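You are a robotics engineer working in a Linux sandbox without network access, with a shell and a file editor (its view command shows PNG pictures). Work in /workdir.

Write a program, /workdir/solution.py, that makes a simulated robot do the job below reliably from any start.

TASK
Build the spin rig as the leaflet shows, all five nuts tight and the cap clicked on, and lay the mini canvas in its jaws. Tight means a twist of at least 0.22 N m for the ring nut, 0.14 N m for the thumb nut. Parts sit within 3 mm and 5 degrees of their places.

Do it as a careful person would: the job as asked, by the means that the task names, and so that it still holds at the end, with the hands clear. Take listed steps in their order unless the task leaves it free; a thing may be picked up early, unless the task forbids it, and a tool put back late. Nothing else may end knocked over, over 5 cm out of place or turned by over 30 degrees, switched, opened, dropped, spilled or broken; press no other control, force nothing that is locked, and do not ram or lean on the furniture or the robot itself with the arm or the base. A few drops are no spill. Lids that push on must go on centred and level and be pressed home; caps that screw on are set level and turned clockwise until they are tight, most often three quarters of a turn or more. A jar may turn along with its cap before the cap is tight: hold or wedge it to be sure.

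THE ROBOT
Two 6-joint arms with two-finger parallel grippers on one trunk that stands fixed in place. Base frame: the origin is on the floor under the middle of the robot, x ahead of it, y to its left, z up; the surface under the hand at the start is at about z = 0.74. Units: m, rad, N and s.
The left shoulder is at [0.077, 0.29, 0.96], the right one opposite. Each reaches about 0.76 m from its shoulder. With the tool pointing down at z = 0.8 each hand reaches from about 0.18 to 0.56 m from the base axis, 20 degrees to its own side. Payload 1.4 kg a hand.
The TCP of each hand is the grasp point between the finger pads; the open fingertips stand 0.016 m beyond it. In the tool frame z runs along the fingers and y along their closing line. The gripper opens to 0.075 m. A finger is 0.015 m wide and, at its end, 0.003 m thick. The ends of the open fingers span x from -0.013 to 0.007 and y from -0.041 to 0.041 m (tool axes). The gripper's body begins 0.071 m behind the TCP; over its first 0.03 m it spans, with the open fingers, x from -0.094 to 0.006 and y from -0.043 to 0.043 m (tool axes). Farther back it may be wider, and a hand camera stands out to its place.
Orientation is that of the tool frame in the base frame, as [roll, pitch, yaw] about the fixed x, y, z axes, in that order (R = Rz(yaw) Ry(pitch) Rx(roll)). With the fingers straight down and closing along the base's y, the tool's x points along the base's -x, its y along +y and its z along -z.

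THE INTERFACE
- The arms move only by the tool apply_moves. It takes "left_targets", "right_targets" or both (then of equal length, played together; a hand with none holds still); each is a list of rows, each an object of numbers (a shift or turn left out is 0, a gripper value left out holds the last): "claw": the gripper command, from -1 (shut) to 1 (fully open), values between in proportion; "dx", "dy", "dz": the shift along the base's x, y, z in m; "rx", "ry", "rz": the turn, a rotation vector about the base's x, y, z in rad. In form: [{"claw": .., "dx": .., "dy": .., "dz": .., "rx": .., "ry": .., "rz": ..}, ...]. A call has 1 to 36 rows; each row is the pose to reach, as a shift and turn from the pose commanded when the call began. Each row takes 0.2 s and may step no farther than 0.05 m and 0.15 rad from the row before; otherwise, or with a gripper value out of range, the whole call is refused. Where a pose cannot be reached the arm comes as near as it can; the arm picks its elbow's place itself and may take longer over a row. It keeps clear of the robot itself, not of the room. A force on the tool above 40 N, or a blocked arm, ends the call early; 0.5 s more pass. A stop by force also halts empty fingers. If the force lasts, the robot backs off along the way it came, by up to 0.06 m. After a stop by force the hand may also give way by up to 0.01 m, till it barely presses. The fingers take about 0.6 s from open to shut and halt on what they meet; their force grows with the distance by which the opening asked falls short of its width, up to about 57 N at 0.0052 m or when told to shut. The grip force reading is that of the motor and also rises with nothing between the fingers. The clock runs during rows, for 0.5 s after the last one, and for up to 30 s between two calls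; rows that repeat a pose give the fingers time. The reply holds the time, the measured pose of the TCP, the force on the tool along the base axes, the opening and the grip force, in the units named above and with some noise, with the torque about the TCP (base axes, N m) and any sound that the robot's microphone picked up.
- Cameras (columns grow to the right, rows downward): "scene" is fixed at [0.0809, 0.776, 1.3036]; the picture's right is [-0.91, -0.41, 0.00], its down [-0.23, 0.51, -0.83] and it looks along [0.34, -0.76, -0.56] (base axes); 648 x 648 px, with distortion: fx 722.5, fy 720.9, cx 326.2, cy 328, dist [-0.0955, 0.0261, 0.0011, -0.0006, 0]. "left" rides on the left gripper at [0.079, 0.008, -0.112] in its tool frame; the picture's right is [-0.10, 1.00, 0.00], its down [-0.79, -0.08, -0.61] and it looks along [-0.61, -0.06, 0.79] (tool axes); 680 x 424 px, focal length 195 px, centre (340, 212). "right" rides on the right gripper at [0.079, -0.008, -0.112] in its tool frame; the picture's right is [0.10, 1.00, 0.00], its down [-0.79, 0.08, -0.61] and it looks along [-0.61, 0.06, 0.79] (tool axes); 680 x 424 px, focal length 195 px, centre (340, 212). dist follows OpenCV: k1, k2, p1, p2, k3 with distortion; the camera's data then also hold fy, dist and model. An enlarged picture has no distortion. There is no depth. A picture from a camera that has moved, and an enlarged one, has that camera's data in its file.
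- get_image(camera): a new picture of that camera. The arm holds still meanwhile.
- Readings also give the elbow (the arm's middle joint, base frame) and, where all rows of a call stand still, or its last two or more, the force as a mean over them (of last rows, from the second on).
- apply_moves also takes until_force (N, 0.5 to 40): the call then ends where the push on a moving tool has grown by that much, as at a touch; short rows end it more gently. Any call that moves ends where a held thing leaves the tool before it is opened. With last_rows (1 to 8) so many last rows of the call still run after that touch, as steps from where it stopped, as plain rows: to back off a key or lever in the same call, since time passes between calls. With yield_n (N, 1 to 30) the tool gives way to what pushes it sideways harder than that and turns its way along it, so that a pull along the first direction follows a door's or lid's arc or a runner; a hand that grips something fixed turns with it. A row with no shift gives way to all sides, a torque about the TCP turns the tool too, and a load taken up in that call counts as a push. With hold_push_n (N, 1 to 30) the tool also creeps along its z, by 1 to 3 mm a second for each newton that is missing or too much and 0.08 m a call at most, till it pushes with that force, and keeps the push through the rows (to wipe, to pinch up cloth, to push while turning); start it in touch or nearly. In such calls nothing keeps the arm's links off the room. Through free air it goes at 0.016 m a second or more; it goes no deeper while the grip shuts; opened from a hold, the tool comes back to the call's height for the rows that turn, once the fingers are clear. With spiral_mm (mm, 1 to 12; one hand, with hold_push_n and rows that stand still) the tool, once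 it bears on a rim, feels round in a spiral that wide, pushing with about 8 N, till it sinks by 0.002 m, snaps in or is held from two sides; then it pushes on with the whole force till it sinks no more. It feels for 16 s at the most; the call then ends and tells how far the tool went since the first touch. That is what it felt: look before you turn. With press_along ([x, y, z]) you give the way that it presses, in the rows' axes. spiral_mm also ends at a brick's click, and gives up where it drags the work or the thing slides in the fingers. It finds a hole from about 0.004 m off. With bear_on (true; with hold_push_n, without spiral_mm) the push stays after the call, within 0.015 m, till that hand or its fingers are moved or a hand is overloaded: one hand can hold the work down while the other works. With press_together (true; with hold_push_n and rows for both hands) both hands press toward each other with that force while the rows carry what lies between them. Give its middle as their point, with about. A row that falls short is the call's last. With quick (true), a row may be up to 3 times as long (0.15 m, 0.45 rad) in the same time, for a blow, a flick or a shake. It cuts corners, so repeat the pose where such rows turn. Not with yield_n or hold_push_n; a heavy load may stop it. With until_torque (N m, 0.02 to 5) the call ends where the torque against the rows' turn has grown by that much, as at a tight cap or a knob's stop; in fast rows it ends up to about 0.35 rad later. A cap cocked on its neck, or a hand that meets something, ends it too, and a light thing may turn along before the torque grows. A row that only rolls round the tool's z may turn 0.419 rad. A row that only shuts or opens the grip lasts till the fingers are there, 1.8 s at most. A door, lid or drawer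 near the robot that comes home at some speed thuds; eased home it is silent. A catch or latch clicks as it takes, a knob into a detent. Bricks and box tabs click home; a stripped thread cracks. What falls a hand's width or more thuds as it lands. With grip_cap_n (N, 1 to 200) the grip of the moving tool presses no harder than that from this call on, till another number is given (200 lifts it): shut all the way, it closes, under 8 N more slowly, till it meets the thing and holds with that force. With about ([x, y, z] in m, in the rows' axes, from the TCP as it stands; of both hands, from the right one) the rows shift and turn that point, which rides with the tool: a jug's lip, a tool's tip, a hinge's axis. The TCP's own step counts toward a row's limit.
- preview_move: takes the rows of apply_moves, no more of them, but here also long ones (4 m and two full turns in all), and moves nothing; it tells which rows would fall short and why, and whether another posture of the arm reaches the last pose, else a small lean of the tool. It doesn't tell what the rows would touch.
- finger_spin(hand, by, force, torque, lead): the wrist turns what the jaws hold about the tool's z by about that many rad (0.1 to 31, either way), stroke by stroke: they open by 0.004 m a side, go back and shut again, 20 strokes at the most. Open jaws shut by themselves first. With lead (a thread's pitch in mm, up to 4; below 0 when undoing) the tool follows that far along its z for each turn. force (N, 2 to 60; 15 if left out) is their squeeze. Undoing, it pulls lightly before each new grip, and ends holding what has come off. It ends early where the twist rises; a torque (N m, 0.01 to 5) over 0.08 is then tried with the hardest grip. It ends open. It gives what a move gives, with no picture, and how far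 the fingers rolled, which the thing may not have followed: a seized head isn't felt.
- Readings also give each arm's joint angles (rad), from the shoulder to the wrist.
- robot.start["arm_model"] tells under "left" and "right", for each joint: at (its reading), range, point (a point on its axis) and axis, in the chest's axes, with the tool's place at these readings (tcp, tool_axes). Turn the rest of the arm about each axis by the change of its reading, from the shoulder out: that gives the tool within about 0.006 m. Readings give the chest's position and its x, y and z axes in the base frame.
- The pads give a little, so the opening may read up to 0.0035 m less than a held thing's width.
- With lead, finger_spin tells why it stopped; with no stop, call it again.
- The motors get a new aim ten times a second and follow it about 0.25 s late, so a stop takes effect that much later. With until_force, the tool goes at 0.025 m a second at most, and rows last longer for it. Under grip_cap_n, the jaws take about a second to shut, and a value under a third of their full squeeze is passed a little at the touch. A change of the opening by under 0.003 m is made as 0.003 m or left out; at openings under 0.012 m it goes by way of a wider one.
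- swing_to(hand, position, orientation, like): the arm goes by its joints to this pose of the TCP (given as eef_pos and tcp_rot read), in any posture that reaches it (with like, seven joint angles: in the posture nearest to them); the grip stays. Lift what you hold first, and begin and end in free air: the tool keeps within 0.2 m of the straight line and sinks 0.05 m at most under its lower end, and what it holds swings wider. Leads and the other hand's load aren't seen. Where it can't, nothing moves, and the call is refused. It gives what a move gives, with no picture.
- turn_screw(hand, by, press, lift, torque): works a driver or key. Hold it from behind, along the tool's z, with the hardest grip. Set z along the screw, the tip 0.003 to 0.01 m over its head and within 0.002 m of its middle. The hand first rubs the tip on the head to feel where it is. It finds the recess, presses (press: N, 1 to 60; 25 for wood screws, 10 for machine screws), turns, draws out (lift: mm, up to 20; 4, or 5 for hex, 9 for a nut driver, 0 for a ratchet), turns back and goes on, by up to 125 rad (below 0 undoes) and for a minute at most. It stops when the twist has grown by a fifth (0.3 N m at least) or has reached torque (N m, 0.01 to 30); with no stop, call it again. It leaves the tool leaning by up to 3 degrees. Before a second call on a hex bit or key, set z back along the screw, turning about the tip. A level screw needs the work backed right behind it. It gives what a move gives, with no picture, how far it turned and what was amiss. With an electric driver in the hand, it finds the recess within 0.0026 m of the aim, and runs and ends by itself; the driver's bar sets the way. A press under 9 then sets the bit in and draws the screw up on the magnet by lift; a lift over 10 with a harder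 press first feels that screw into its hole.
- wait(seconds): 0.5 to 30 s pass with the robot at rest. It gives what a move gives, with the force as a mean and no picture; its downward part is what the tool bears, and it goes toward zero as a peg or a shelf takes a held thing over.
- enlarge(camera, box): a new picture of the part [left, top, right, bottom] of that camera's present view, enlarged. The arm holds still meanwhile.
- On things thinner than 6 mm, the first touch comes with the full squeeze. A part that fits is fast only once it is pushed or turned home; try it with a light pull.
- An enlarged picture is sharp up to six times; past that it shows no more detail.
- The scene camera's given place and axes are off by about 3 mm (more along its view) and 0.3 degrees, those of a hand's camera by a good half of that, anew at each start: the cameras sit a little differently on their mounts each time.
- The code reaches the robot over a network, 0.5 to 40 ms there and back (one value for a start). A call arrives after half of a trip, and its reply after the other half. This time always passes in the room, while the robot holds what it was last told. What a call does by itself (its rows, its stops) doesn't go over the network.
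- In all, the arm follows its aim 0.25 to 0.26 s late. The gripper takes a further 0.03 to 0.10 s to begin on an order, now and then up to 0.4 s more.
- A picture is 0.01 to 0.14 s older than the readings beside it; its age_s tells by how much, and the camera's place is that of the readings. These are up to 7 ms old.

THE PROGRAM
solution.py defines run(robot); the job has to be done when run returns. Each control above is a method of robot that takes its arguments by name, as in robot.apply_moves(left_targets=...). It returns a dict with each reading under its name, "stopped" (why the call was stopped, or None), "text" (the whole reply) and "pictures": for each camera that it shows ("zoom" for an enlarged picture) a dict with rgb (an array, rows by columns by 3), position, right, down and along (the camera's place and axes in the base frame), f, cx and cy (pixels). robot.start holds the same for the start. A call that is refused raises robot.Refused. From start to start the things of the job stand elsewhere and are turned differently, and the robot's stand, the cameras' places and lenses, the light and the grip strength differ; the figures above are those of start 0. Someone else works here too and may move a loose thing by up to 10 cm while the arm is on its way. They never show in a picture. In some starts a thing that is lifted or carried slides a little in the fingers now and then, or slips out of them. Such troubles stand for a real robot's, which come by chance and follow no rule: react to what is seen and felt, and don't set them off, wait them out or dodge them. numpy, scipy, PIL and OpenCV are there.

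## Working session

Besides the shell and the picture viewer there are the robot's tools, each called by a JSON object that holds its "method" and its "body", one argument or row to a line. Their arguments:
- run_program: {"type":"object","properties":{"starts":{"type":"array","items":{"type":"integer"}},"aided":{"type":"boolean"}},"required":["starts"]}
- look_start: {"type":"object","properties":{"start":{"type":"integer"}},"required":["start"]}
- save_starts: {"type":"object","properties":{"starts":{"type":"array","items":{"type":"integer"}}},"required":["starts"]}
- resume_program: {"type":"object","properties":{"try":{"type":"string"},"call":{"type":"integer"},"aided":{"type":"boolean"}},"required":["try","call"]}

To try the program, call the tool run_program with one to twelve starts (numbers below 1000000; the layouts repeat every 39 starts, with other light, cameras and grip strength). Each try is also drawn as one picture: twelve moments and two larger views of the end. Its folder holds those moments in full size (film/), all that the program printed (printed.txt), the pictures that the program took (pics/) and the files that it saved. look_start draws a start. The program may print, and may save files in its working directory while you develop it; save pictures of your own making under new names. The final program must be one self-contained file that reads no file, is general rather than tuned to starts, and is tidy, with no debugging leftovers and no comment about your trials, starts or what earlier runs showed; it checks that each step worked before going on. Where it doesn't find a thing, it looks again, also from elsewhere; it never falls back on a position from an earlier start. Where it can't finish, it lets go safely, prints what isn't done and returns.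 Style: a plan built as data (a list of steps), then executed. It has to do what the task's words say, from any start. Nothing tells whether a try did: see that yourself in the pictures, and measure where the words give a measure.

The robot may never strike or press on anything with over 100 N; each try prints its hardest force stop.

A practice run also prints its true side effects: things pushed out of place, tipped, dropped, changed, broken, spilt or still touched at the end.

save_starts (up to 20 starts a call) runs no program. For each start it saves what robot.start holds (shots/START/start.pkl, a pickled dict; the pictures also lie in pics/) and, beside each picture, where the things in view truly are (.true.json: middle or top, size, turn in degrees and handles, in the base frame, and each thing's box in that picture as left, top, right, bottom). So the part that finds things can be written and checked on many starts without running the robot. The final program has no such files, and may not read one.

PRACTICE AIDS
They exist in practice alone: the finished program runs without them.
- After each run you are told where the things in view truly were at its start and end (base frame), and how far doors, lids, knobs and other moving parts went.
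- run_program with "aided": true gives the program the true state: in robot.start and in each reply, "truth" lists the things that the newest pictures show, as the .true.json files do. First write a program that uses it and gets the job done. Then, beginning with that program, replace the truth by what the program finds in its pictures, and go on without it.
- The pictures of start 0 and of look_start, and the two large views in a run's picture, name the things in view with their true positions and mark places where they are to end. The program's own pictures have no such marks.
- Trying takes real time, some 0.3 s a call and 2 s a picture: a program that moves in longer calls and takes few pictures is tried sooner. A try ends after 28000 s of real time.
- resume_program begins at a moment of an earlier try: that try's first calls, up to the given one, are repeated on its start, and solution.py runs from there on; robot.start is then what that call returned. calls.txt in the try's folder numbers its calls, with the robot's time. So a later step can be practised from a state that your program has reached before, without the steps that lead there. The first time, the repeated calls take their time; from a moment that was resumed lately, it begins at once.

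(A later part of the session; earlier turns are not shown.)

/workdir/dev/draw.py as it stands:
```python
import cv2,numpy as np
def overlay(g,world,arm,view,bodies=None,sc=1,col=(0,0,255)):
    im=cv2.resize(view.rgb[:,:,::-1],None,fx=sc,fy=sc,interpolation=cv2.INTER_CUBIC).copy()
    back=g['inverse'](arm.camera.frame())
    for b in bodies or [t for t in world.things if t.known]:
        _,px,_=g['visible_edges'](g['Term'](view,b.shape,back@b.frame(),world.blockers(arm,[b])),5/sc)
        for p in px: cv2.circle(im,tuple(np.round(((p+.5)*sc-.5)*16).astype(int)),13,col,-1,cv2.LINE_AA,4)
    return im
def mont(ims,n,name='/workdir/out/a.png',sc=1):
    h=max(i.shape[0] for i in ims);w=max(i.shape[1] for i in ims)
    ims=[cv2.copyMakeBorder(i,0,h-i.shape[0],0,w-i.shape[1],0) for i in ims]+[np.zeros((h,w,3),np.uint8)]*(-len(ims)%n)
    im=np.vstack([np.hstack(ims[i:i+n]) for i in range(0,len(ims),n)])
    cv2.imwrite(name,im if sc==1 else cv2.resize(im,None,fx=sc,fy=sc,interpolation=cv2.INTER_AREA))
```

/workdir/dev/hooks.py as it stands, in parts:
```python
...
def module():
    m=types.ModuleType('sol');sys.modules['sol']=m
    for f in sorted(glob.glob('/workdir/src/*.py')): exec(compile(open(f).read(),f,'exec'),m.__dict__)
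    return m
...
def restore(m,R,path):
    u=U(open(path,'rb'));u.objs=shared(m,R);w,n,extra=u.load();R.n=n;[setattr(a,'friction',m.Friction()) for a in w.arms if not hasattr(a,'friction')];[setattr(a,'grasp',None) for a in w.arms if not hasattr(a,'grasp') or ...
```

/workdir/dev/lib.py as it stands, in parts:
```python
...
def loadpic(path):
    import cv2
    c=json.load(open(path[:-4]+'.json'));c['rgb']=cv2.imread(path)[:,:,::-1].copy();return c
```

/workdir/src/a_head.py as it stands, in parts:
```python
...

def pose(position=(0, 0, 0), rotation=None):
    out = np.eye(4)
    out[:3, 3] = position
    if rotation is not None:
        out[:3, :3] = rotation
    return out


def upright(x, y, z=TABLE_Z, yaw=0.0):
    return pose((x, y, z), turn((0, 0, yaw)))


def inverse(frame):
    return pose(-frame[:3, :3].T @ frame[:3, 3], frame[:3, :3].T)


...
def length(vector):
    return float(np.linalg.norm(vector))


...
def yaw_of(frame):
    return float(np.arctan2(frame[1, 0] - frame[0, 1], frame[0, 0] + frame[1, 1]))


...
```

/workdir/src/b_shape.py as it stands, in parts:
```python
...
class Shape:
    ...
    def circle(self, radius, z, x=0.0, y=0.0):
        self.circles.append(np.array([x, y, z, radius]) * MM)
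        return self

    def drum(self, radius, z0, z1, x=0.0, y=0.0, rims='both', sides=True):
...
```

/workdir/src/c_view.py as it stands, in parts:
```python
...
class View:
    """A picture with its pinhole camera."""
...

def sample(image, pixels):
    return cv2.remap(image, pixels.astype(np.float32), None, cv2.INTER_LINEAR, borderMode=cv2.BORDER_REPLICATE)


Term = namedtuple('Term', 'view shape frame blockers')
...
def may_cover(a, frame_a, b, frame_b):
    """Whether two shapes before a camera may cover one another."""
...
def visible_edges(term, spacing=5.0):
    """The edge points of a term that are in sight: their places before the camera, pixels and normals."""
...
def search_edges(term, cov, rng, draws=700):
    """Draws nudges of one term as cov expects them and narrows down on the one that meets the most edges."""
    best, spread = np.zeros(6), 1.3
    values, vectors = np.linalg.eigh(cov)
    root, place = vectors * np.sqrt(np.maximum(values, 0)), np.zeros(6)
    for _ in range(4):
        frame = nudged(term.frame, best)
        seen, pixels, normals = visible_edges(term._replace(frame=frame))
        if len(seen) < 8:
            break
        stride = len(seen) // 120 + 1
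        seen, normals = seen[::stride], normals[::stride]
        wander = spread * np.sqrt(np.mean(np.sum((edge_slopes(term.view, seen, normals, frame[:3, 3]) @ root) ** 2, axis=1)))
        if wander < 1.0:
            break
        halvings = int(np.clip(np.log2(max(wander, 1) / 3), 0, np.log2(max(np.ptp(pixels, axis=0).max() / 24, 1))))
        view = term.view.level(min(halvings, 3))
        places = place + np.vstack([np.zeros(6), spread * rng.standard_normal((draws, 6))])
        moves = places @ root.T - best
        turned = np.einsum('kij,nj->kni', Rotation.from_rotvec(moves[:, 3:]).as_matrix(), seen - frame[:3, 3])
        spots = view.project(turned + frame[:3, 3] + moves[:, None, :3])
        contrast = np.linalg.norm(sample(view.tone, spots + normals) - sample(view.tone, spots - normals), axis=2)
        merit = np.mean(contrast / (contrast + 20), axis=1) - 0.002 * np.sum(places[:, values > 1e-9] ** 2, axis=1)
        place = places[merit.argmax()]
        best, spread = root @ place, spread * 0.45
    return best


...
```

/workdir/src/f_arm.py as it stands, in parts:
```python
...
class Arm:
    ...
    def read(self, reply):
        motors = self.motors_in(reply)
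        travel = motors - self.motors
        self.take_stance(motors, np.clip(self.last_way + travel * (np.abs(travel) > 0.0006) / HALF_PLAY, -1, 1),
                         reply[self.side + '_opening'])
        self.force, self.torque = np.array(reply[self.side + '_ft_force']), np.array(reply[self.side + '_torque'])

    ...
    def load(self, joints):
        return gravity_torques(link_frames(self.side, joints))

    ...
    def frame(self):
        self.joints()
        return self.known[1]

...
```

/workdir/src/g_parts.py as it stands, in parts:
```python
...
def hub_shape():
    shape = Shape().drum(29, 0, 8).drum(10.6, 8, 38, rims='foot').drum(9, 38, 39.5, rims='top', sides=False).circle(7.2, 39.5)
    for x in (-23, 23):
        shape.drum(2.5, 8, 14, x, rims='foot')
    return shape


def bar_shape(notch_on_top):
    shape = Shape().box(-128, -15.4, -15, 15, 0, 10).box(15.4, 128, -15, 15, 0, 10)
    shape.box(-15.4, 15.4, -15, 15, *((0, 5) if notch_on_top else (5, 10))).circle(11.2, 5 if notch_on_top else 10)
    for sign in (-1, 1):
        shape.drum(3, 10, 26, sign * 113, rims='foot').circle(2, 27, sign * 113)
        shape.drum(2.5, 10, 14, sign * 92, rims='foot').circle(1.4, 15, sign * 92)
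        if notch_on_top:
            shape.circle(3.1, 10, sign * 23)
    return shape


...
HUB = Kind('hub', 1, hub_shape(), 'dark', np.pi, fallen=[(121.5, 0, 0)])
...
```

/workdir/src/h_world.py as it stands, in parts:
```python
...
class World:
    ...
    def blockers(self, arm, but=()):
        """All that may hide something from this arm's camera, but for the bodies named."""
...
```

```bash
cd /workdir && cat src/m_handle.py src/n_mount.py src/o_rotor.py
```

```text
# ---------------------------------------------------------------- taking and setting down

def spot_of(thing, margin=0.012):
    return thing.middle(), thing.shape.ball[1] + margin


def neighbours(world, arm, thing):
    """What a thing rests on or rides with, and may be fitted together with it."""
    if thing.kind.on_rib(thing.frame()) and not thing.fitted and world.one(BOARD).known:
        return [world.one(BOARD)]
    return []


def watch_rig(world, arm, spot, also=()):
    """Fits the rig, and what else is named, to a close-up of a (point, radius) spot. Tells what was seen."""
    view = close_up(arm, *spot)
    shown = in_sight(world, arm, view, [thing for thing in world.things if thing.fitted and thing not in also], 6)
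    return world.believe(world.sight(arm, [view], list(also) + shown)) if also or shown else []


def servo(arm, target, observe, point, tolerance, tries):
    """Looks and moves till the tool is on the pose that target gives, as judged at a point in the tool's axes."""
    for attempt in range(tries + 1):
        observe()
        miss = carry(target(), point) - carry(arm.frame(), point)
        tilt = length(gap(target(), arm.frame())[3:])
        LOG('  servo', miss * 1000, 'tilt %.1f' % (tilt / DEG))
        if attempt == tries or (length(miss[:2]) < tolerance and abs(miss[2]) < 1.3 * tolerance and tilt < 1.5 * DEG):
            return length(miss)
        glide(arm, target(), 0.008)


def inspect(world, arm, thing):
    """Has a close look at a thing, and finds it again if it is not where it was."""
    if thing.fitted:
        for scale in (1, 6):
            world.loosen_rotor(scale * 1.5 * DEG)
            if len(watch_rig(world, arm, (carry(arm.frame(), (0, 0, 0.02)), 0.08))):
                return
        raise Trouble('the rig is not to be seen')
    if thing not in watch(world, arm, [thing] + neighbours(world, arm, thing), [spot_of(thing, 0.02)]):
        find_again(world, arm, thing)
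        raise Trouble('the %s was not where it had been' % thing.kind.name)


def go_before(world, arm, tool):
    """Takes the hand to this pose, with the other arm out of the way, and looks round."""
    if not world.other(arm).grasp:
        park(world, world.other(arm))
    travel(world, arm, arm.joints_for(tool))
    take_bearings(world, arm, arm.picture())


def approach(world, thing, choice, onward):
    """Takes a hand to before the thing, and tells which grasp is best now that it has been seen from near."""
    for _ in range(3):
        arm = choice.arm
        LOG('approach', thing.kind.name, arm.side, 'cost %.2f' % choice.cost, choice.index)
        go_before(world, arm, backed(thing.frame() @ choice.grasp.tool, STANDOFF))
        inspect(world, arm, thing)
        choice = best_pick(world, thing, onward, [arm]) or best_pick(world, thing, onward, world.arms)
        if choice is None:
            raise Trouble('the %s cannot be taken as it lies' % thing.kind.name)
        if choice.arm is arm and length(gap(thing.frame() @ choice.grasp.tool, arm.frame())[3:]) < 0.6:
            break
    return choice


def grip(world, arm, thing, grasp):
    """Brings the open fingers round a thing and shuts them."""
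    def target():
        return thing.frame() @ grasp.tool

    def observe():
        inspect(world, arm, thing)
    arm.open_to(grasp.width + 2 * FINGER_GAP)
    travel(world, arm, arm.joints_for(backed(target(), STANDOFF)))
    glide(arm, backed(target(), 0.022))
    servo(arm, lambda: backed(target(), 0.022), observe, (0, 0, PAD_POINT), 0.0025, 2)
    glide(arm, target(), 0.008)
    if servo(arm, target, observe, (0, 0, PAD_POINT), 0.0014, 3) > 0.005:
        raise Trouble('the fingers did not get round the %s' % thing.kind.name)
    arm.grasp = grasp
    arm.shut(grasp.force)
    LOG('  shut %.1f of %.1f' % (arm.opening * 1000, grasp.width * 1000))
    if not -0.0045 < arm.opening - grasp.width < 0.002:
        raise Trouble('the %s is not between the fingers as it should be' % thing.kind.name)


def take_in_hand(arm, thing):
    """Notes that the gripped thing now rides with the hand, squared and centred by the pads."""
    nominal = inverse(arm.grasp.tool)
    step = gap(inverse(arm.frame()) @ thing.frame(), nominal) * (1, 0, 1, 0, 1, 0)
    thing.put(arm, arm.frame() @ nudged(nominal, step), np.array([1 * MM, 0.3 * MM, 0.8 * MM, 2 * DEG, 2 * DEG, 1.5 * DEG]))
    arm.held, thing.fitted = thing, False


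def pick(world, thing, choice, onward):
    """Takes a loose thing up, and tells how it was taken."""
    choice = approach(world, thing, choice, onward)
    arm = choice.arm
    grip(world, arm, thing, choice.grasp)
    take_in_hand(arm, thing)
    glide(arm, raised(arm.frame(), STANDOFF))
    if thing not in watch(world, arm, [thing], [spot_of(thing)]):
        raise Trouble('the %s does not sit well in the fingers' % thing.kind.name)
    LOG('  in hand', gap(thing.local, inverse(arm.grasp.tool)) * ([1000] * 3 + [57.3] * 3))
    return choice


def as_held(arm):
    return arm.grasp._replace(tool=inverse(arm.held.local))


def open_hand(arm):
    if arm.held:
        arm.held.put(None, arm.held.frame(), doubts(1.5, 1.5, 2, 2))
    width, arm.held, arm.grasp = arm.opening, None, None
    arm.open_to(width + 2 * FINGER_GAP)


def let_go(arm):
    """Opens the fingers and draws the hand back."""
    open_hand(arm)
    glide(arm, backed(arm.frame(), STANDOFF))
# ---------------------------------------------------------------- fitting a held part onto the rig

PASSED = 0.0023
IN_HAND_DRIFT = np.array([0.2 * MM, 0.05 * MM, 0.2 * MM, 0.2 * DEG, 0.6 * DEG, 0.2 * DEG])
ABOVE_ENTRY = 0.015
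LIGHT_PUSH = 1.3


class Mating:
    """A held part on its way down onto its seat, which is given in the axes of the part that carries it.

    catches are the heights above the seat at which it may catch, the highest first.
    """

    def __init__(self, world, arm, carrier, seat, catches):
        self.world, self.arm, self.thing, self.carrier, self.seat, self.catches = world, arm, arm.held, carrier, seat, catches

    def tool(self, height, aside=(0, 0, 0), lean=(0, 0, 0)):
        return nudged(self.carrier.frame() @ self.seat, np.r_[height * UP + aside, lean]) @ inverse(self.thing.local)

    def miss(self):
        return gap(self.thing.frame(), self.carrier.frame() @ self.seat)

    def height(self):
        return self.miss()[2]

    def observe(self):
        """Looks at the part and its seat; if they are not where they should be, once more with wider doubts."""
        middle = (self.carrier.frame() @ self.seat + self.thing.frame())[:3, 3] / 2
        for scale in (1, 8):
            self.world.loosen_rotor(scale * 1.5 * DEG)
            self.thing.doubt(scale * IN_HAND_DRIFT)
            seen = watch_rig(self.world, self.arm, (middle, 0.075), [self.thing])
            LOG('   miss', self.miss() * ([1000] * 3 + [57.3] * 3))
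            if self.thing in seen and len(seen) > 1:
                return
        raise Trouble('the %s or its seat is not to be seen' % self.thing.kind.name)

    def centre(self, height):
        glide(self.arm, self.tool(height), 0.006)
        servo(self.arm, lambda: self.tool(height), self.observe, self.thing.local[:3, 3], 0.0012, 3)

    def sweep(self, direction, tilt=7 * DEG, push=LIGHT_PUSH, reach=0.0055):
        """Dips one side of the part's hole, draws that side in against the peg and levels the part, bearing down lightly."""
        height, way = self.height(), np.array([np.cos(direction), np.sin(direction), 0])
        rows = np.arange(1, 19)
        offsets = np.interp(rows, (0, 4, 10, 15, 18), (self.miss()[:3] @ way, 0.0025, -reach, -0.7 * reach, 0))
        tilts = np.interp(rows, (0, 4, 10, 15), (0, tilt, tilt, 0))
        tools = [self.tool(height, way * offset, np.cross(UP, way) * lean) for offset, lean in zip(offsets, tilts)]
        checked(self.arm, self.arm.follow(self.arm.joints_for(np.array(tools)), rest=0, free=False,
                                          bend=self.arm.bend_for(-push * UP, self.thing.frame()[:3, 3])))
        LOG('   swept', self.miss() * ([1000] * 3 + [57.3] * 3))

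    def pass_below(self, level, aim):
        """Lowers the part toward aim till it is below level, feeling for the way where it catches."""
        lowest, stalls = self.height(), 0
        while stalls < 15:
            if stalls % 5 == 4:
                self.centre(self.height() + 0.004)
            glide(self.arm, self.tool(max(aim, self.height() - (0.005 if stalls else 0.014))), 0.003, free=False)
            LOG('   sank %.1f' % (aim * 1000), self.miss() * ([1000] * 3 + [57.3] * 3))
            if self.height() < level:
                return
            if self.height() < lowest - 0.004:
                lowest, stalls = self.height(), 0
            else:
                self.observe()
                stalls, miss = stalls + 1, self.miss()
                self.sweep(np.arctan2(miss[1], miss[0]) + self.world.rng.normal(0, 0.3))
        raise Trouble('the %s does not go down onto its seat' % self.thing.kind.name)

    def sink(self, floor):
        """Lowers the part past all catches till it is this high above its seat."""
        for catch in self.catches:
            if self.height() > catch + 0.006:
                self.pass_below(catch + 0.006, catch + 0.002)
                self.observe()
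            if self.height() > catch - PASSED:
                self.pass_below(catch - PASSED, max(catch - 2 * PASSED, floor - 0.002))
        self.pass_below(floor + PASSED, floor - 0.002)

    def start(self):
        """Carries the part to just above its first catch."""
        go_before(self.world, self.arm, self.tool(self.catches[0] + ABOVE_ENTRY))
        self.observe()
        self.centre(self.catches[0] + 0.003)

    def leave(self):
        """Lets go of the part and checks that it lies on its seat."""
        world, thing = self.world, self.thing
        let_go(self.arm)
        thing.put(self.carrier, self.carrier.frame() @ self.seat, doubts(0.4, 0.3, 0.5, 1.0 if thing.kind.period else 0))
        thing.fitted = True
        world.loosen_rotor(3 * DEG)
        seen = watch_rig(world, self.arm, (thing.middle(), 0.08), [thing])
        LOG('SITS', thing.kind.name, thing in seen, gap(thing.local, self.seat) * ([1000] * 3 + [57.3] * 3))
# ---------------------------------------------------------------- turning and holding the rotor

NOTCH = 15 * DEG
ROLL_STEP = 0.11
HOLDS = [grasp for sign in (-1, 1) for grasp in pinches(30, 0, sign * 116, (90 + 90 * sign,), 30, pitches=(64, 58, 52, 45, 35))]
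SPINNING_HAND = Shape().drum(45, 0, 45).drum(80, 45, 71).drum(112, 71, 160).drum(85, 160, 260)


def rotor_parts(world):
    hub = world.one(HUB)
    return [thing for thing in world.things if thing.fitted and (thing is hub or thing.rides_on(hub))]


def free_turns(world):
    """The turns, in whole notches and the least first, through which the rotor can go without touching anything."""
    parts, axis = rotor_parts(world), world.one(HUB).frame()
    solids = [(thing.shape, thing.frame(), 0.0) for thing in world.things if thing.known and not thing.fitted and not thing.parent] + TRUNK
    turns = [0.0]
    for sign in (-1, 1):
        angles = sign * np.arange(1, 37) * NOTCH / 3
        moves = np.array([axis @ upright(0, 0, 0, angle) @ inverse(axis) for angle in angles])
        free = room([Mover(part.shape, moves @ part.frame(), 0.008, 0.0) for part in parts], solids, False) > 0.003
        turns += list(angles[np.logical_and.accumulate(free)][2::3])
    return sorted(turns, key=abs)


def roll(arm, axis, angle, sink=0.0, **options):
    """Turns the hand about the z axis of a frame, and lowers it by sink on the way. Tells whether it got to the end."""
    start = inverse(axis) @ arm.frame()
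    tools = [axis @ upright(0, 0, -share * sink, share * angle) @ start for share in eased(int(1.25 * abs(angle) / ROLL_STEP) + 2)]
    return arm.follow(arm.joints_for(np.array(tools)), **options)


def turn_rotor(world, angle):
    """Takes the rotor by its middle and turns it."""
    hub, nut = world.one(HUB), world.one(RING_NUT)
    grasp = (pinches(36, 25, force=20) if nut.fitted else pinches(21.2, 24.5, force=20))[0]
    count, options = int(round(abs(angle) / NOTCH)), []
    turns = np.array([upright(0, 0, 0, np.sign(angle) * NOTCH * i) for i in range(24)])
    for arm in world.arms:
        costs = rate_grasps(arm, hub.frame() @ turns, [grasp], obstacles(world, arm), STANDOFF)[0]
        options += [Choice(np.roll(costs, -i)[:count + 1].max(), arm, grasp._replace(tool=turns[i] @ grasp.tool)) for i in range(24)]
    cost, arm, grasp, _ = min(options, key=lambda option: option.cost)
    LOG('turn rotor %.0f' % (angle / DEG), arm.side, cost)
    if cost == np.inf:
        raise Trouble('the rotor cannot be turned')
    go_before(world, arm, backed(hub.frame() @ grasp.tool, STANDOFF))
    grip(world, arm, hub, grasp)
    before = yaw_of(inverse(hub.frame()) @ arm.frame() @ inverse(grasp.tool))
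    checked(arm, roll(arm, hub.frame(), angle))
    hub.local = hub.local @ upright(0, 0, 0, yaw_of(inverse(hub.frame()) @ arm.frame() @ inverse(grasp.tool)) - before)
    let_go(arm)
    world.loosen_rotor(5 * DEG)
    inspect(world, arm, hub)


def best_hold(world, arm, solids):
    """The best way for an arm to hold the end of a bar, and that bar."""
    bars = [world.one(LOWER_BAR), world.one(UPPER_BAR)]
    costs = rate_grasps(arm, np.array([bar.frame() for bar in bars]), HOLDS, obstacles(world, arm) + solids, 0.0)
    grasp, bar = np.unravel_index(costs.argmin(), costs.shape)
    return Choice(costs.min(), arm, HOLDS[grasp]), bars[bar]


def plan_hold(world, arm):
    """How far to turn the rotor for this arm to hold it clear of a hand that works at the middle, and what to keep clear of."""
    hub = world.one(HUB)
    for solids in ([(SPINNING_HAND, hub.frame() @ pose((0, 0, 0.024)), 0.006)], []):
        options = []
        for angle in [angle for angle in free_turns(world) if abs(angle) < 0.8]:
            with hub.turned(angle):
                options.append((best_hold(world, arm, solids)[0].cost + (0.7 if angle else 0), angle))
        LOG('holds', np.array(options).T)
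        if min(options)[0] < np.inf:
            return min(options)[1], solids
    raise Trouble('the rotor cannot be held')


def hold_rotor(world, arm, solids):
    choice, bar = best_hold(world, arm, solids)
    if choice.cost == np.inf:
        raise Trouble('the rotor cannot be held')
    travel(world, arm, arm.joints_for(backed(bar.frame() @ choice.grasp.tool, STANDOFF)))
    take_bearings(world, arm, arm.picture())
    grip(world, arm, bar, choice.grasp)
```

```bash
cd /workdir && cat src/p_fetch.py src/z_plan.py dev/hooks.py dev/t_go.py dev/lib.py dev/lg.sh dev/ov.py
```

```text
# ---------------------------------------------------------------- getting a part into the right hand

FAIR_COST, BEARABLE_COST = 2.5, 4.0
TURNING_COST, STAGING_COST = 0.7, 1.5
Seat = namedtuple('Seat', 'carrier frames')
Seat.__doc__ = 'A place on the rig: the kind of part that carries it, and the poses that fill it, in the axes of that part.'


def open_seats(world, step):
    taken = [thing.frame()[:3, 3] for thing in world.all(step.kind) if thing.fitted]
    return [seat for seat in step.seats
            if all(length(carry(world.one(seat.carrier).frame(), seat.frames[0, :3, 3]) - place) > 0.005 for place in taken)]


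def rate_seats(world, arm, thing, step, grasps):
    """For each grasp, open seat and pose on it, the cost of fitting the thing so, with room to roll on clockwise if it screws."""
    goals = np.array([world.one(seat.carrier).frame() @ seat.frames for seat in open_seats(world, step)])
    costs = rate_places(world, arm, thing, grasps, goals, step.catches[0] + ABOVE_ENTRY)
    return np.max([np.roll(costs, i, axis=-1) for i in range(step.roll_notches + 1)], axis=0)


def rate_onward(world, thing, step, turns):
    """For each arm and grasp, the least cost of fitting the thing, and the turn of the rotor that goes with it."""
    grasps, onward, angles = GRASPS[thing.kind], {}, {}
    usable = [i for i, grasp in enumerate(grasps) if -grasp.tool[2, 2] > np.cos(step.most_pitch)]
    for arm in world.arms:
        costs = np.full((len(turns), len(grasps)), np.inf)
        for row, angle in zip(costs, turns):
            with world.one(HUB).turned(angle):
                row[usable] = rate_seats(world, arm, thing, step, [grasps[i] for i in usable]).min(axis=(1, 2))
            row += TURNING_COST + 0.1 * abs(angle) if angle else 0
        onward[arm], angles[arm] = costs.min(axis=0), np.array(turns)[costs.argmin(axis=0)]
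    return onward, angles


def free_spots(world, thing, count):
    """Places on the table with room round them, as near as may be to where both arms work well."""
    spots = np.array([(x, y, TABLE_Z + 0.004) for x in np.arange(0.23, 0.5, 0.015) for y in np.arange(-0.42, 0.43, 0.015)])
    radius, base = thing.shape.ball[1] if thing.shape.ball[1] < 0.07 else 0.04, world.one(BASE)
    clear = np.linalg.norm(spots[:, :2] - base.frame()[:2, 3], axis=1) - (0.13 if world.one(LOWER_BAR).fitted else 0.09)
    for other in world.things:
        if other.known and other is not thing and not other.fitted:
            level = spots + (other.frame()[2, 3] - TABLE_Z) * UP
            clear = np.minimum(clear, other.shape.distance(carry(inverse(other.frame()), level)))
    reaches = np.linalg.norm(spots[:, None, :2] - np.array(list(SHOULDERS.values()))[:, :2], axis=2)
    costs = np.where(clear > radius + 0.015, reaches.max(axis=1) - 3 * np.minimum(clear - radius, 0.04) + 0.5 * np.abs(spots[:, 0] - 0.33), np.inf)
    chosen = []
    while len(chosen) < count and costs.min() < np.inf:
        chosen.append(spots[costs.argmin()])
        costs[np.linalg.norm(spots - chosen[-1], axis=1) < 0.07] = np.inf
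    yaws = np.arange(12) * 2 * NOTCH
    return np.array([[upright(x, y, TABLE_Z, yaw) for yaw in yaws] for x, y, _ in chosen])


def plan_staging(world, thing, onward):
    """The best way to take a thing to a place from which it can be fitted: a choice of grasp, what each grasp costs, the place."""
    grasps, spots = GRASPS[thing.kind], free_spots(world, thing, 8)
    holding = {arm: rate_places(world, arm, thing, grasps, spots, STANDOFF) for arm in world.arms}
    own = np.array([grasp.cost for grasp in grasps])
    after = np.min([(holding[arm] + (onward[arm] + own)[:, None, None]).min(axis=0) for arm in world.arms], axis=0)
    if len(spins(thing.kind)) > 4:
        after[:] = after.min(axis=1, keepdims=True)
    totals = {arm: (holding[arm] + after).min(axis=(1, 2)) + STAGING_COST for arm in world.arms}
    return best_pick(world, thing, totals, world.arms), totals, spots, after


def set_down(world, arm, spots, extra=0.0):
    """Sets the held thing on the table, in the best of these poses."""
    thing = arm.held
    costs = rate_places(world, arm, thing, [as_held(arm)], spots, STANDOFF)[0] + extra
    if costs.min() == np.inf:
        raise Trouble('there is no place to set the %s down' % thing.kind.name)
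    goal = spots[np.unravel_index(costs.argmin(), costs.shape)]
    LOG('set down', goal[:3, 3] * 1000, costs.min())

    def tool(height):
        return raised(goal, height) @ inverse(thing.local)
    go_before(world, arm, tool(0.04))
    watch(world, arm, [thing], [spot_of(thing)])
    glide(arm, tool(0.01), 0.008)
    glide(arm, tool(arm.grasp.hover - 0.003), 0.003, free=False)
    place = thing.frame()
    let_go(arm)
    thing.found(upright(*place[:2, 3], TABLE_Z, yaw_of(place)))
    inspect(world, arm, thing)


def nearest_loose(world, step):
    """Of the loose things of the step's kind, those that are known, the handiest first."""
    loose = [thing for thing in world.all(step.kind) if not thing.fitted]
    if not any(thing.known for thing in loose):
        survey(world, loose[:1])
    things = [thing for thing in loose if thing.known]
    if not things:
        raise Trouble('no %s was found' % step.kind.name)
    return sorted(things, key=lambda thing: min(abs(length(thing.middle()[:2] - shoulder[:2]) - 0.33) for shoulder in SHOULDERS.values()))


def prepare(world, step):
    """Turns the rotor and moves the part about till one hand can take it and fit it. Tells the part, the grasp and what each costs."""
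    for _ in range(5):
        thing = nearest_loose(world, step)[0]
        onward, angles = rate_onward(world, thing, step, [0.0])
        choice = best_pick(world, thing, onward, world.arms)
        if (choice is None or choice.cost > FAIR_COST) and step.turns_rotor:
            onward, angles = rate_onward(world, thing, step, [angle for angle in free_turns(world) if round(angle / NOTCH) % 2 == 0])
            choice = best_pick(world, thing, onward, world.arms)
        LOG('direct', choice and choice.cost)
        if choice is None or choice.cost > BEARABLE_COST:
            first, totals, spots, after = plan_staging(world, thing, onward)
            LOG('staged', first and first.cost)
            if first and (choice is None or first.cost < choice.cost):
                set_down(world, pick(world, thing, first, totals).arm, spots, after)
                continue
        if choice is None:
            raise Trouble('the %s cannot be brought to its seat' % thing.kind.name)
        if not angles[choice.arm][choice.index]:
            return thing, choice, {arm: np.where(angles[arm] == 0, onward[arm], np.inf) for arm in world.arms}
        turn_rotor(world, angles[choice.arm][choice.index])
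    raise Trouble('the %s could not be made ready' % step.kind.name)


def best_mating(world, arm, step):
    """Chooses the seat for the held part."""
    seats, costs = open_seats(world, step), rate_seats(world, arm, arm.held, step, [as_held(arm)])[0]
    LOG('place cost', costs.min())
    if costs.min() == np.inf:
        raise Trouble('the %s cannot be fitted as it is held' % step.kind.name)
    seat, way = np.unravel_index(costs.argmin(), costs.shape)
    return Mating(world, arm, world.one(seats[seat].carrier), seats[seat].frames[way], step.catches)
# ---------------------------------------------------------------- the plan

def slip_on(world, step):
    mating = best_mating(world, pick(world, *prepare(world, step)).arm, step)
    mating.start()
    CHECKPOINT(world, mating)
    mating.sink(mating.arm.grasp.hover)
    mating.leave()


class Step:
    """One part of the leaflet. catches are in mm above the seat."""

    def __init__(self, kind, action, seats, catches, most_pitch=90, roll_notches=0, turns_rotor=False):
        self.kind, self.action, self.seats, self.catches = kind, action, seats, np.multiply(catches, MM)
        self.most_pitch, self.roll_notches, self.turns_rotor = most_pitch * DEG, roll_notches, turns_rotor


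def on(carrier, z, x=0.0, yaws=range(0, 360, 15)):
    return [Seat(carrier, np.array([upright(x * MM, 0, z * MM, yaw * DEG) for yaw in yaws]))]


JAW_SEATS = [seat for bar in (LOWER_BAR, UPPER_BAR) for x, yaw in ((92.7, 0), (-92.7, 180)) for seat in on(bar, 10, x, [yaw])]
STUD_SEATS = [seat for bar in (LOWER_BAR, UPPER_BAR) for x in (113, -113) for seat in on(bar, 15.5, x)]
PLAN = [
    Step(WASHER, slip_on, on(BASE, 30), (62, 56)),
    Step(CAGE, slip_on, on(BASE, 35), (57, 51)),
    Step(WASHER, slip_on, on(BASE, 41), (51, 45)),
    Step(BUSH, slip_on, on(BASE, 46), (46, 40)),
    Step(SLEEVE, slip_on, on(BASE, 10), (82, 36, 20)),
    Step(HUB, slip_on, on(BASE, 46), (46, 38)),
    Step(LOWER_BAR, slip_on, on(HUB, 8, yaws=(0, 180)), (38, 31, 6), turns_rotor=True),
    Step(UPPER_BAR, slip_on, on(LOWER_BAR, 0, yaws=(90, -90)), (33, 26, 5), turns_rotor=True),
    Step(WIDE_WASHER, slip_on, on(HUB, 18), (28, 21)),
]
"""development hooks: log + overlays + checkpoints"""
import os
os.environ['OMP_NUM_THREADS']=os.environ['OPENBLAS_NUM_THREADS']='1'
import sys,time,pickle,types,glob
import numpy as np,cv2
cv2.setNumThreads(1)
np.set_printoptions(suppress=True,linewidth=200,precision=1)
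def module():
    m=types.ModuleType('sol');sys.modules['sol']=m
    for f in sorted(glob.glob('/workdir/src/*.py')): exec(compile(open(f).read(),f,'exec'),m.__dict__)
    return m
class Rob:
    """counts calls and logs odd replies"""
    def __init__(s,r,log,n=0): s.r,s.start,s.Refused,s.n,s.t,s.log,s.last=r,r.start,r.Refused,n,0,log,None
    def __getattr__(s,k):
        f=getattr(s.r,k)
        def g(**a):
            rep=f(**a);s.n+=1;s.t=rep.get('time_s',s.t);s.last=rep
            if rep.get('stopped') or 'out of reach' in rep['text'] or 'sound' in rep['text'].lower() or k in('finger_spin',) or 'hold_push_n' in a:
                s.log('  !',k,{x:v for x,v in a.items() if 'targets' not in x},' | '.join(l for l in rep['text'].splitlines() if not l.startswith(('left_','right_','chest','time_s')))[:600])
            return rep
        return g
def install(m,robot,n=0):
    f=open('log.txt','a',buffering=1);os.makedirs('ov',exist_ok=True)
    def log(*a): print('[%d %.0fs c%.0f]'%(R.n,R.t,time.process_time()),*a,file=f)
    R=Rob(robot,log,n);m.LOG=log;m.CHECKPOINT=lambda w,x=None:save(m,w,str(R.n),x)
    sight=m.World.sight
    def sight2(w,arm,views,bodies,*a,**k):
        sg=sight(w,arm,views,bodies,*a,**k);nv=len(views);st=sg.fit.steps
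        nm=lambda b:b.kind.name.split()[-1] if hasattr(b,'kind') else 'fing'
        log('  see',arm.side[0],' '.join('%s:%.2f/%d:%.1f'%(nm(b),sg.support[b],sg.count[b],1000*m.length(st[i*nv,:3])) for i,b in enumerate(bodies)))
        ims=[];fr=[m.nudged(t.frame,s) for t,s in zip(sg.terms,st)]
        for j,v in enumerate(views):
            im=v.rgb[:,:,::-1].copy()
            for i in range(j,len(sg.terms),nv):
                t=sg.terms[i];oth=[(sg.terms[o].shape,fr[o],-.00015) for o in range(j,len(sg.terms),nv) if o!=i]
                for p in m.visible_edges(m.Term(v,t.shape,fr[i],t.blockers+oth),7)[1]: cv2.circle(im,tuple(np.round(p*16).astype(int)),12,(0,0,255) if sg.fit.support[i]>.5 else (255,0,255),-1,cv2.LINE_AA,4)
            ims.append(im)
        cv2.imwrite('ov/%04d.jpg'%R.n,np.hstack([cv2.resize(i,(round(i.shape[1]*424/i.shape[0]),424)) for i in ims]),[1,88])
        return sg
    m.World.sight=sight2
    follow=m.Arm.follow;lf=open('lags.txt','a',buffering=1)
    def follow2(a,path,*x,**k):
        b=a.motors;done=follow(a,path,*x,**k)
        if done and k.get('free',True) and k.get('rest',2): print(a.side,len(path),*np.round(np.r_[a.motors,a.motors-b,m.solve_joints(a.side,a.command)-a.motors,path[-1]-path[max(-4,-len(path))],a.joints()-path[-1]],4),file=lf)
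        return done
    m.Arm.follow=follow2
    return R
class P(pickle.Pickler):
    def persistent_id(s,o): return s.ids.get(id(o))
class U(pickle.Unpickler):
    def persistent_load(s,k): return s.objs[k]
def shared(m,R):
    o={'robot':R}
    for k,v in m.__dict__.items():
        if isinstance(v,m.Kind): o[k]=v;o[k+'.shape']=v.shape
    for s in m.FINGERS: o['F%d'%s]=m.FINGERS[s]
    return o
def save(m,w,tag,extra=None):
    R=w.robot;p=P(open('state_%s.pkl'%tag,'wb'));p.ids={id(v):k for k,v in shared(m,R).items()};p.dump((w,R.n,extra));m.LOG('SAVED',tag)
def restore(m,R,path):
    u=U(open(path,'rb'));u.objs=shared(m,R);w,n,extra=u.load();R.n=n;[setattr(a,'friction',m.Friction()) for a in w.arms if not hasattr(a,'friction')];[setattr(a,'grasp',None) for a in w.arms if not hasattr(a,'grasp') or a.claw>-1];return w,extra
import sys; sys.path.insert(0,'/workdir/dev')
import hooks,traceback
m=hooks.module();globals().update({k:v for k,v in m.__dict__.items() if not k.startswith('__')})
def run(robot):
    R=hooks.install(m,robot);w,x=hooks.restore(m,R,'/workdir/runs/029_start0/state_d5.pkl')
    try:
        for s in PLAN[6:]: s.action(w,s);m.CHECKPOINT(w)
    except Exception: print(traceback.format_exc()[-500:])
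import glob,os,pickle,json,sys,time
def load(upto='z'):
    g={}
    for f in sorted(glob.glob('/workdir/src/*.py')):
        if os.path.basename(f)[0]<=upto: exec(compile(open(f).read(),f,'exec'),g)
    return g
def loadpic(path):
    import cv2
    c=json.load(open(path[:-4]+'.json'));c['rgb']=cv2.imread(path)[:,:,::-1].copy();return c
#!/bin/bash
# usage: lg.sh RUN [exclude-regex]
grep -Ev "${2:- see |servo}" /workdir/runs/$1*/log.txt | sed -E 's/ c[0-9]+\]/]/; s/np.float64//g; s/([0-9]\.[0-9]{3})[0-9]+/\1/g' | tr -s ' ' | cut -c1-${W:-130}
import sys,glob,cv2; sys.path.insert(0,'/workdir/dev')
from draw import mont
d=glob.glob('/workdir/runs/%s*'%sys.argv[1])[0];fs=sorted(glob.glob(d+'/ov/*.jpg'))
sel=[d+'/ov/%04d.jpg'%int(x) for x in sys.argv[2:]] or fs[-4:]
ims=[cv2.imread(f) for f in sel];mont(ims,1 if ims[0].shape[1]>900 else 2,sc=1 if len(ims)<=4 else .75)
```

```bash
cd /workdir && ls runs/030_start0 runs/030_start0/ov | tr '\n' ' '; dev/lg.sh 030 "servo" | head -60; nproc; free -g | head -2
```

```text
runs/030_start0: calls.txt film film.png lags.txt log.txt ov pics printed.txt solution.py state_303.pkl  runs/030_start0/ov: 0283.jpg 0284.jpg 0288.jpg 0290.jpg 0293.jpg 0296.jpg 0297.jpg 0299.jpg 0301.jpg 0303.jpg 0307.jpg 0311.jpg 0313.jpg 0316.jpg 0319.jpg 0322.jpg 0325.jpg 0327.jpg 0330.jpg 0333.jpg 0336.jpg 0339.jpg 0342.jpg 0344.jpg 0346.jpg 0348.jpg 0351.jpg 0354.jpg 0357.jpg 0360.jpg 0363.jpg 0365.jpg 0367.jpg 0369.jpg 0371.jpg [280 0s] direct 1.243
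[280 0s] approach lower bar left cost 1.24 20
[283 364s] see l base:0.95/139:1.5 bar:0.91/235:1.0 bar:0.87/198:0.9 hub:0.89/134:1.5 jaw:0.96/112:1.8 sleeve:1.00/27:1.4 washer:0
[284 364s] see l bar:0.98/308:0.1
[288 368s] see l bar:0.98/310:0.6
[290 370s] see l bar:0.97/309:0.4
[291 372s] shut 29.1 of 30.0
[293 373s] see l bar:0.91/266:0.6
[293 373s] in hand [-0.8 0.1 0.6 0.3 -0.5 0. ]
[293 373s] place cost 0.189
[296 380s] see l bar:0.85/249:0.3 jaw:0.95/106:0.9 jaw:0.93/103:1.0 base:1.00/81:0.7 nut:0.79/28:0.4 nut:0.76/29:1.9 nut:0.71/31:1
[297 380s] see l bar:1.00/281:0.2 base:1.00/81:0.2 hub:0.92/48:0.4
[297 380s] miss [ 0.9 1.1 51.8 0.1 0.2 0. ]
[299 382s] see l bar:1.00/277:0.1 base:1.00/81:0.4 hub:0.96/53:0.4
[299 382s] miss [ 1.2 0.2 42. -0. 0.2 -0.1]
[301 383s] see l bar:0.99/273:0.0 base:1.00/80:1.4 hub:0.96/55:1.4
[301 383s] miss [-0.3 2.2 38.9 0.3 0.5 -0.1]
[303 384s] see l bar:0.98/272:0.0 base:1.00/81:0.7 hub:0.96/56:0.4
[303 384s] miss [-0.4 -0. 40. 0.2 0.2 -0.1]
[303 384s] SAVED 303
[304 386s] sank 33.4 [ 1. -0.3 34. 0.2 -0.1 -0.2]
[305 388s] sank 26.4 [ 0.8 -0.6 29. -0.1 -0. 0. ]
[306 389s] sank 26.4 [ 1.2 -0.7 29.3 -0.1 -0.1 -0. ]
[307 389s] see l bar:0.99/269:0.1 base:0.95/101:0.8 hub:0.95/60:0.5 sleeve:0.00/0:0.6
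[307 389s] miss [ 0.7 -1. 29.5 -0.2 0.1 -0. ]
[308 394s] swept [-0.6 2.3 24.6 0.9 0.1 0.4]
[309 395s] sank 26.4 [ 0.2 1.5 25. 0.6 -0.1 0. ]
[310 397s] sank 8.0 [ 0.6 1.7 8.4 0.6 -0.1 0.1]
[311 397s] see l bar:0.95/221:0.1 base:0.96/116:0.3 hub:0.80/144:0.3 bush:0.00/0:0.2 sleeve:0.00/0:0.3
[311 397s] miss [ 0.8 1.5 8.4 0.9 -0.1 -0.2]
[312 399s] sank 1.4 [-1.2 0.2 6.5 -0.1 0.5 0.2]
[313 399s] see l bar:0.97/226:0.2 base:0.95/116:0.4 hub:0.80/143:0.4 bush:0.00/0:0.3 sleeve:0.00/0:0.3
[313 399s] miss [-1. 0.4 6.9 0.1 0.5 0.2]
[314 404s] swept [ 1.9 -0.7 7. 0.2 -0.4 -0.1]
[315 405s] sank 1.4 [ 1. -0.8 6.3 -0.5 0.2 0.3]
[316 405s] see l bar:0.96/218:0.2 base:0.97/115:0.5 hub:0.75/142:0.3 bush:0.00/0:0.3 sleeve:0.00/0:0.3
[316 405s] miss [ 0.8 -0.8 6.8 -0.6 0.3 0.3]
[317 409s] swept [-1. 1.3 6. 0.6 0.2 0.2]
[318 411s] sank 1.4 [-0.9 1.1 6.4 0.2 0.4 -0. ]
[319 411s] see l bar:0.98/224:0.2 base:0.97/116:0.3 hub:0.39/147:0.2 bush:0.00/0:0.2 sleeve:0.00/0:0.2
[319 411s] miss [-1.1 1.3 6.6 0.3 0.5 -0. ]
[320 415s] swept [ 1.7 0.1 6.8 -0.1 -0.2 -0.2]
[321 417s] sank 1.4 [ 0.2 -1. 6.2 -0.2 -0.1 -0.3]
[322 417s] see l bar:0.98/221:0.2 base:0.97/116:0.8 hub:0.73/146:0.9 bush:0.00/0:0.8 sleeve:0.00/0:0.8
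[322 417s] miss [ 0.9 -0.9 6.9 -0.3 0. -0.1]
[323 421s] swept [-1.3 1.7 6.1 0.4 0. 0.2]
[325 422s] see l bar:0.94/236:0.2 base:0.96/116:1.1 hub:0.78/144:1.0 bush:0.00/0:0.9 sleeve:0.00/0:1.0
[325 422s] miss [ 0.4 0.6 9.7 0.1 0.3 -0.2]
[326 424s] sank 1.4 [-0.2 1.5 6.6 0.2 0.1 -0. ]
[327 424s] see l bar:0.98/225:0.2 base:0.94/117:0.7 hub:0.80/158:0.6 bush:0.00/0:0.6 sleeve:0.00/0:0.7
[327 424s] miss [-0.6 1. 6.8 0.2 0.2 0. ]
[328 428s] swept [ 2.5 -0. 7.2 -0.2 -0.4 -0.2]
[329 430s] sank 1.4 [ 1.9 -0.7 6.8 -0.2 -0.3 -0.2]
[330 430s] see l bar:0.97/215:0.1 base:1.00/114:0.3 hub:0.83/155:0.4 bush:0.00/0:0.3 sleeve:0.00/0:0.3
[330 430s] miss [ 1.5 -0.5 6.8 -0.2 -0. -0.2]
[331 434s] swept [-0.8 2.4 5.8 0.5 0.1 -0. ]
[332 436s] sank 1.4 [0. 1.7 6. 0.3 0. 0.1]
[333 436s] see l bar:0.97/222:0.2 hub:0.70/162:0.7 base:0.95/115:0.8 bush:0.00/0:0.7 sleeve:0.00/0:0.7
[333 436s] miss [-0.4 1.4 6.4 0.4 0. -0. ]
[334 440s] swept [-0.3 -1. 7.5 -0.2 0.1 -0.2]
2
               total        used        free      shared  buff/cache   available
Mem:               3           0           3           0           0           3
```

```bash
cd /workdir && ls runs/027_start0/ov runs/029_start0/ov | tr '\n' ' '; python dev/ov.py 029 280; cp out/a.png out/b.png
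```

```text
runs/027_start0/ov: 0218.jpg 0219.jpg 0223.jpg 0225.jpg 0227.jpg 0230.jpg 0232.jpg 0233.jpg 0235.jpg 0240.jpg 0243.jpg 0248.jpg 0250.jpg 0251.jpg 0255.jpg 0257.jpg 0259.jpg 0261.jpg 0264.jpg 0266.jpg 0267.jpg 0269.jpg 0272.jpg 0275.jpg 0278.jpg 0281.jpg 0284.jpg 0286.jpg 0289.jpg 0292.jpg 0295.jpg 0298.jpg 0301.jpg 0303.jpg 0305.jpg 0307.jpg 0310.jpg 0313.jpg 0316.jpg 0319.jpg 0322.jpg 0324.jpg 0326.jpg 0328.jpg  runs/029_start0/ov: 0272.jpg 0280.jpg 
```

```bash
cd /workdir && python dev/ov.py 030 297 303 311 && cp out/a.png out/c.png; python dev/ov.py 027 255 257 259 264
```

```text
(no output)
```

View /workdir/out/b.png

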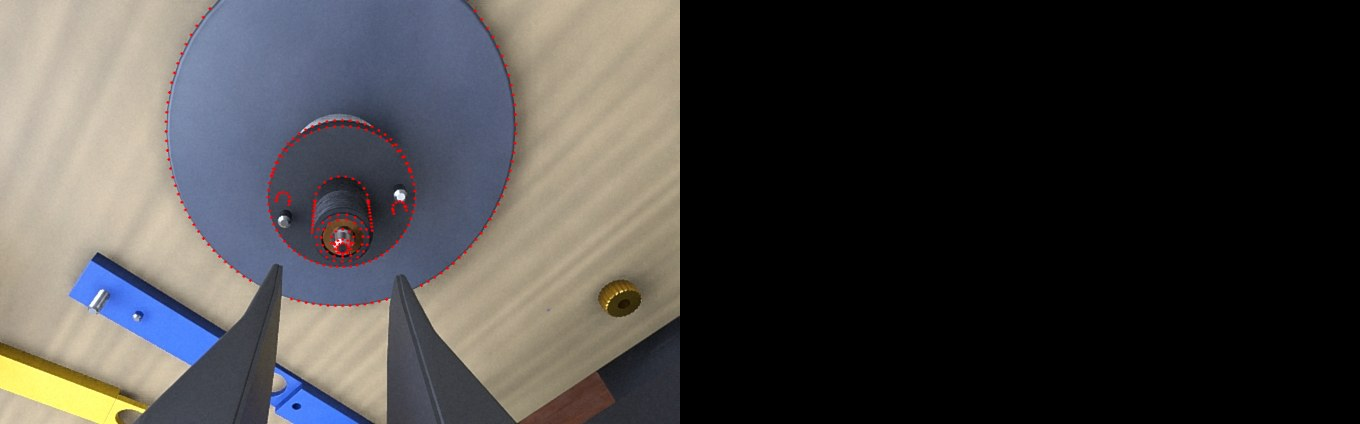

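```bash
cd /workdir && ls runs/029_start0/pics | tail -4; cat dev/draw.py; cat > dev/off.py <<'E'
"""offline: restore a checkpoint without a robot"""
import sys,glob; sys.path.insert(0,'/workdir/dev')
import hooks,lib
m=hooks.module();globals().update({k:v for k,v in m.__dict__.items() if not k.startswith('__')})
m.LOG=print
class Fake: n=0
def state(path): return hooks.restore(m,Fake(),glob.glob('/workdir/runs/'+path)[0])
def pic(path): return View.of(lib.loadpic(glob.glob('/workdir/runs/'+path)[0]))
E
python - <<'E'
import cv2,glob
f=sorted(glob.glob('/workdir/runs/029_start0/pics/*.png'))[-1];im=cv2.imread(f);print(f,im.shape)
cv2.imwrite('/workdir/out/a.png',cv2.resize(im[160:280,250:430],None,fx=6,fy=6,interpolation=cv2.INTER_CUBIC))
E
```

```text
313_zoom.json
313_zoom.png
322_zoom.json
322_zoom.png
import cv2,numpy as np
def overlay(g,world,arm,view,bodies=None,sc=1,col=(0,0,255)):
    im=cv2.resize(view.rgb[:,:,::-1],None,fx=sc,fy=sc,interpolation=cv2.INTER_CUBIC).copy()
    back=g['inverse'](arm.camera.frame())
    for b in bodies or [t for t in world.things if t.known]:
        _,px,_=g['visible_edges'](g['Term'](view,b.shape,back@b.frame(),world.blockers(arm,[b])),5/sc)
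        for p in px: cv2.circle(im,tuple(np.round(((p+.5)*sc-.5)*16).astype(int)),13,col,-1,cv2.LINE_AA,4)
    return im
def mont(ims,n,name='/workdir/out/a.png',sc=1):
    h=max(i.shape[0] for i in ims);w=max(i.shape[1] for i in ims)
    ims=[cv2.copyMakeBorder(i,0,h-i.shape[0],0,w-i.shape[1],0) for i in ims]+[np.zeros((h,w,3),np.uint8)]*(-len(ims)%n)
    im=np.vstack([np.hstack(ims[i:i+n]) for i in range(0,len(ims),n)])
    cv2.imwrite(name,im if sc==1 else cv2.resize(im,None,fx=sc,fy=sc,interpolation=cv2.INTER_AREA))
/workdir/runs/029_start0/pics/322_zoom.png (424, 680, 3)
```

View /workdir/out/a.png

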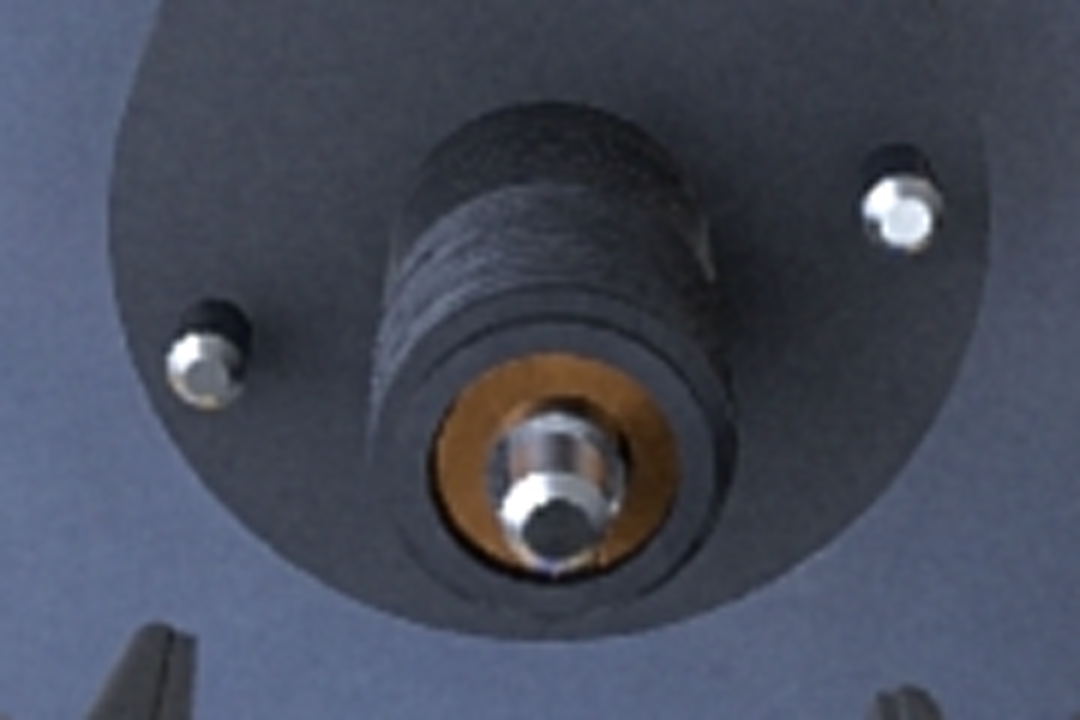

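```bash
cd /workdir && python - <<'E'
import re
p='src/g_parts.py';s=open(p).read()
s=s.replace("shape.drum(2.5, 8, 14, x, rims='foot')","shape.drum(2.5, 8, 13.4, x)")
s=s.replace("shape.drum(2.5, 10, 14, sign * 92, rims='foot').circle(1.4, 15, sign * 92)","shape.drum(2.5, 10, 14, sign * 92)")
open(p,'w').write(s)
p='src/c_view.py';s=open(p).read()
s=s.replace('''        contrast = np.linalg.norm(sample(view.tone, spots + normals) - sample(view.tone, spots - normals), axis=2)
        merit = np.mean(contrast / (contrast + 20), axis=1) - 0.002''','''        merit = np.mean(view.edginess(spots, normals), axis=1) - 0.002''')
s=s.replace('''

def sample(image''','''
    def edginess(self, pixels, normals):
        """From 0 to 1, how clearly there is an edge at each of these rows of pixels."""
        contrast = np.linalg.norm(sample(self.tone, pixels + normals) - sample(self.tone, pixels - normals), axis=2)
        return contrast / (contrast + 20)


def sample(image''')
open(p,'w').write(s)
E
cat > dev/x.py <<'E'
from off import *
import time
w,_=state('029*/state_d5.pkl');v=pic('029*/pics/322_zoom.png');arm=[a for a in w.arms if a.side=='right'][0]
import json
c=json.load(open('/workdir/runs/029_start0/pics/322_zoom.json'));print({k:c[k] for k in c if k!='rgb'})
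arm=min(w.arms,key=lambda a:length(a.camera.frame()[:3,3]-c['position']))
hub=w.one(HUB);back=inverse(arm.camera.frame());bl=w.blockers(arm,[hub])
bl=[b for b in bl if may_cover(hub.shape,back@hub.frame(),*b[:2])]
t=time.time();out=[]
for a in np.arange(0,180,1.):
    _,px,n=visible_edges(Term(v,hub.shape,back@hub.frame()@upright(0,0,0,a*DEG),bl),2.)
    out.append(np.sum(v.edginess(px[None],n)-.2))
out=np.array(out);print(time.time()-t,out.argmax(),yaw_of(hub.frame())/DEG,np.round(out-np.median(out)).astype(int))
E
cd dev && python x.py
```

```text
{'position': [0.3871, -0.0193, 0.9899], 'right': [-0.8346, -0.5508, -0.0137], 'down': [-0.4547, 0.6745, 0.5816], 'along': [-0.3111, 0.4915, -0.8134], 'f': 489.5, 'cx': 336.2, 'cy': 333.7, 'age_s': 0.025}
0.46043920516967773 18 -148.31516594443002 [ 2  2  1  2  2  5  8 11 12 13 17 23 27 28 29 31 36 43 46 45 36 27 22 20 20 15  9  8  6  6  6  3  2  2  1  0 -1 -3 -3 -2 -3 -3 -4 -3 -4 -4 -4 -4 -3 -3 -3 -3 -4 -5 -4 -3 -2 -3 -4 -3 -1 -1 -1 -1 -1 -1
  0 -1 -2  0  0 -2 -1  0  1  2  1  1  2  1  2  2  2  3  2  1  2  3  2  2  3  2  3  3  2  2  4  3  2  3  2  2  3  2  2  2  2  2  2  3  3  2  2  2  3  1  2  3  2  1  2  0 -1  0  0  0  0  0  0  0  1  0
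  0 -1 -2 -1 -1 -1 -2 -2 -2 -3 -4 -4 -4 -4 -3 -3 -4 -3 -3 -4 -4 -3 -3 -4 -4 -4 -3 -3 -3 -3 -2 -2 -3 -3 -3 -2 -2 -3 -3 -2 -2 -2 -2 -3 -2 -2 -2 -1]
```

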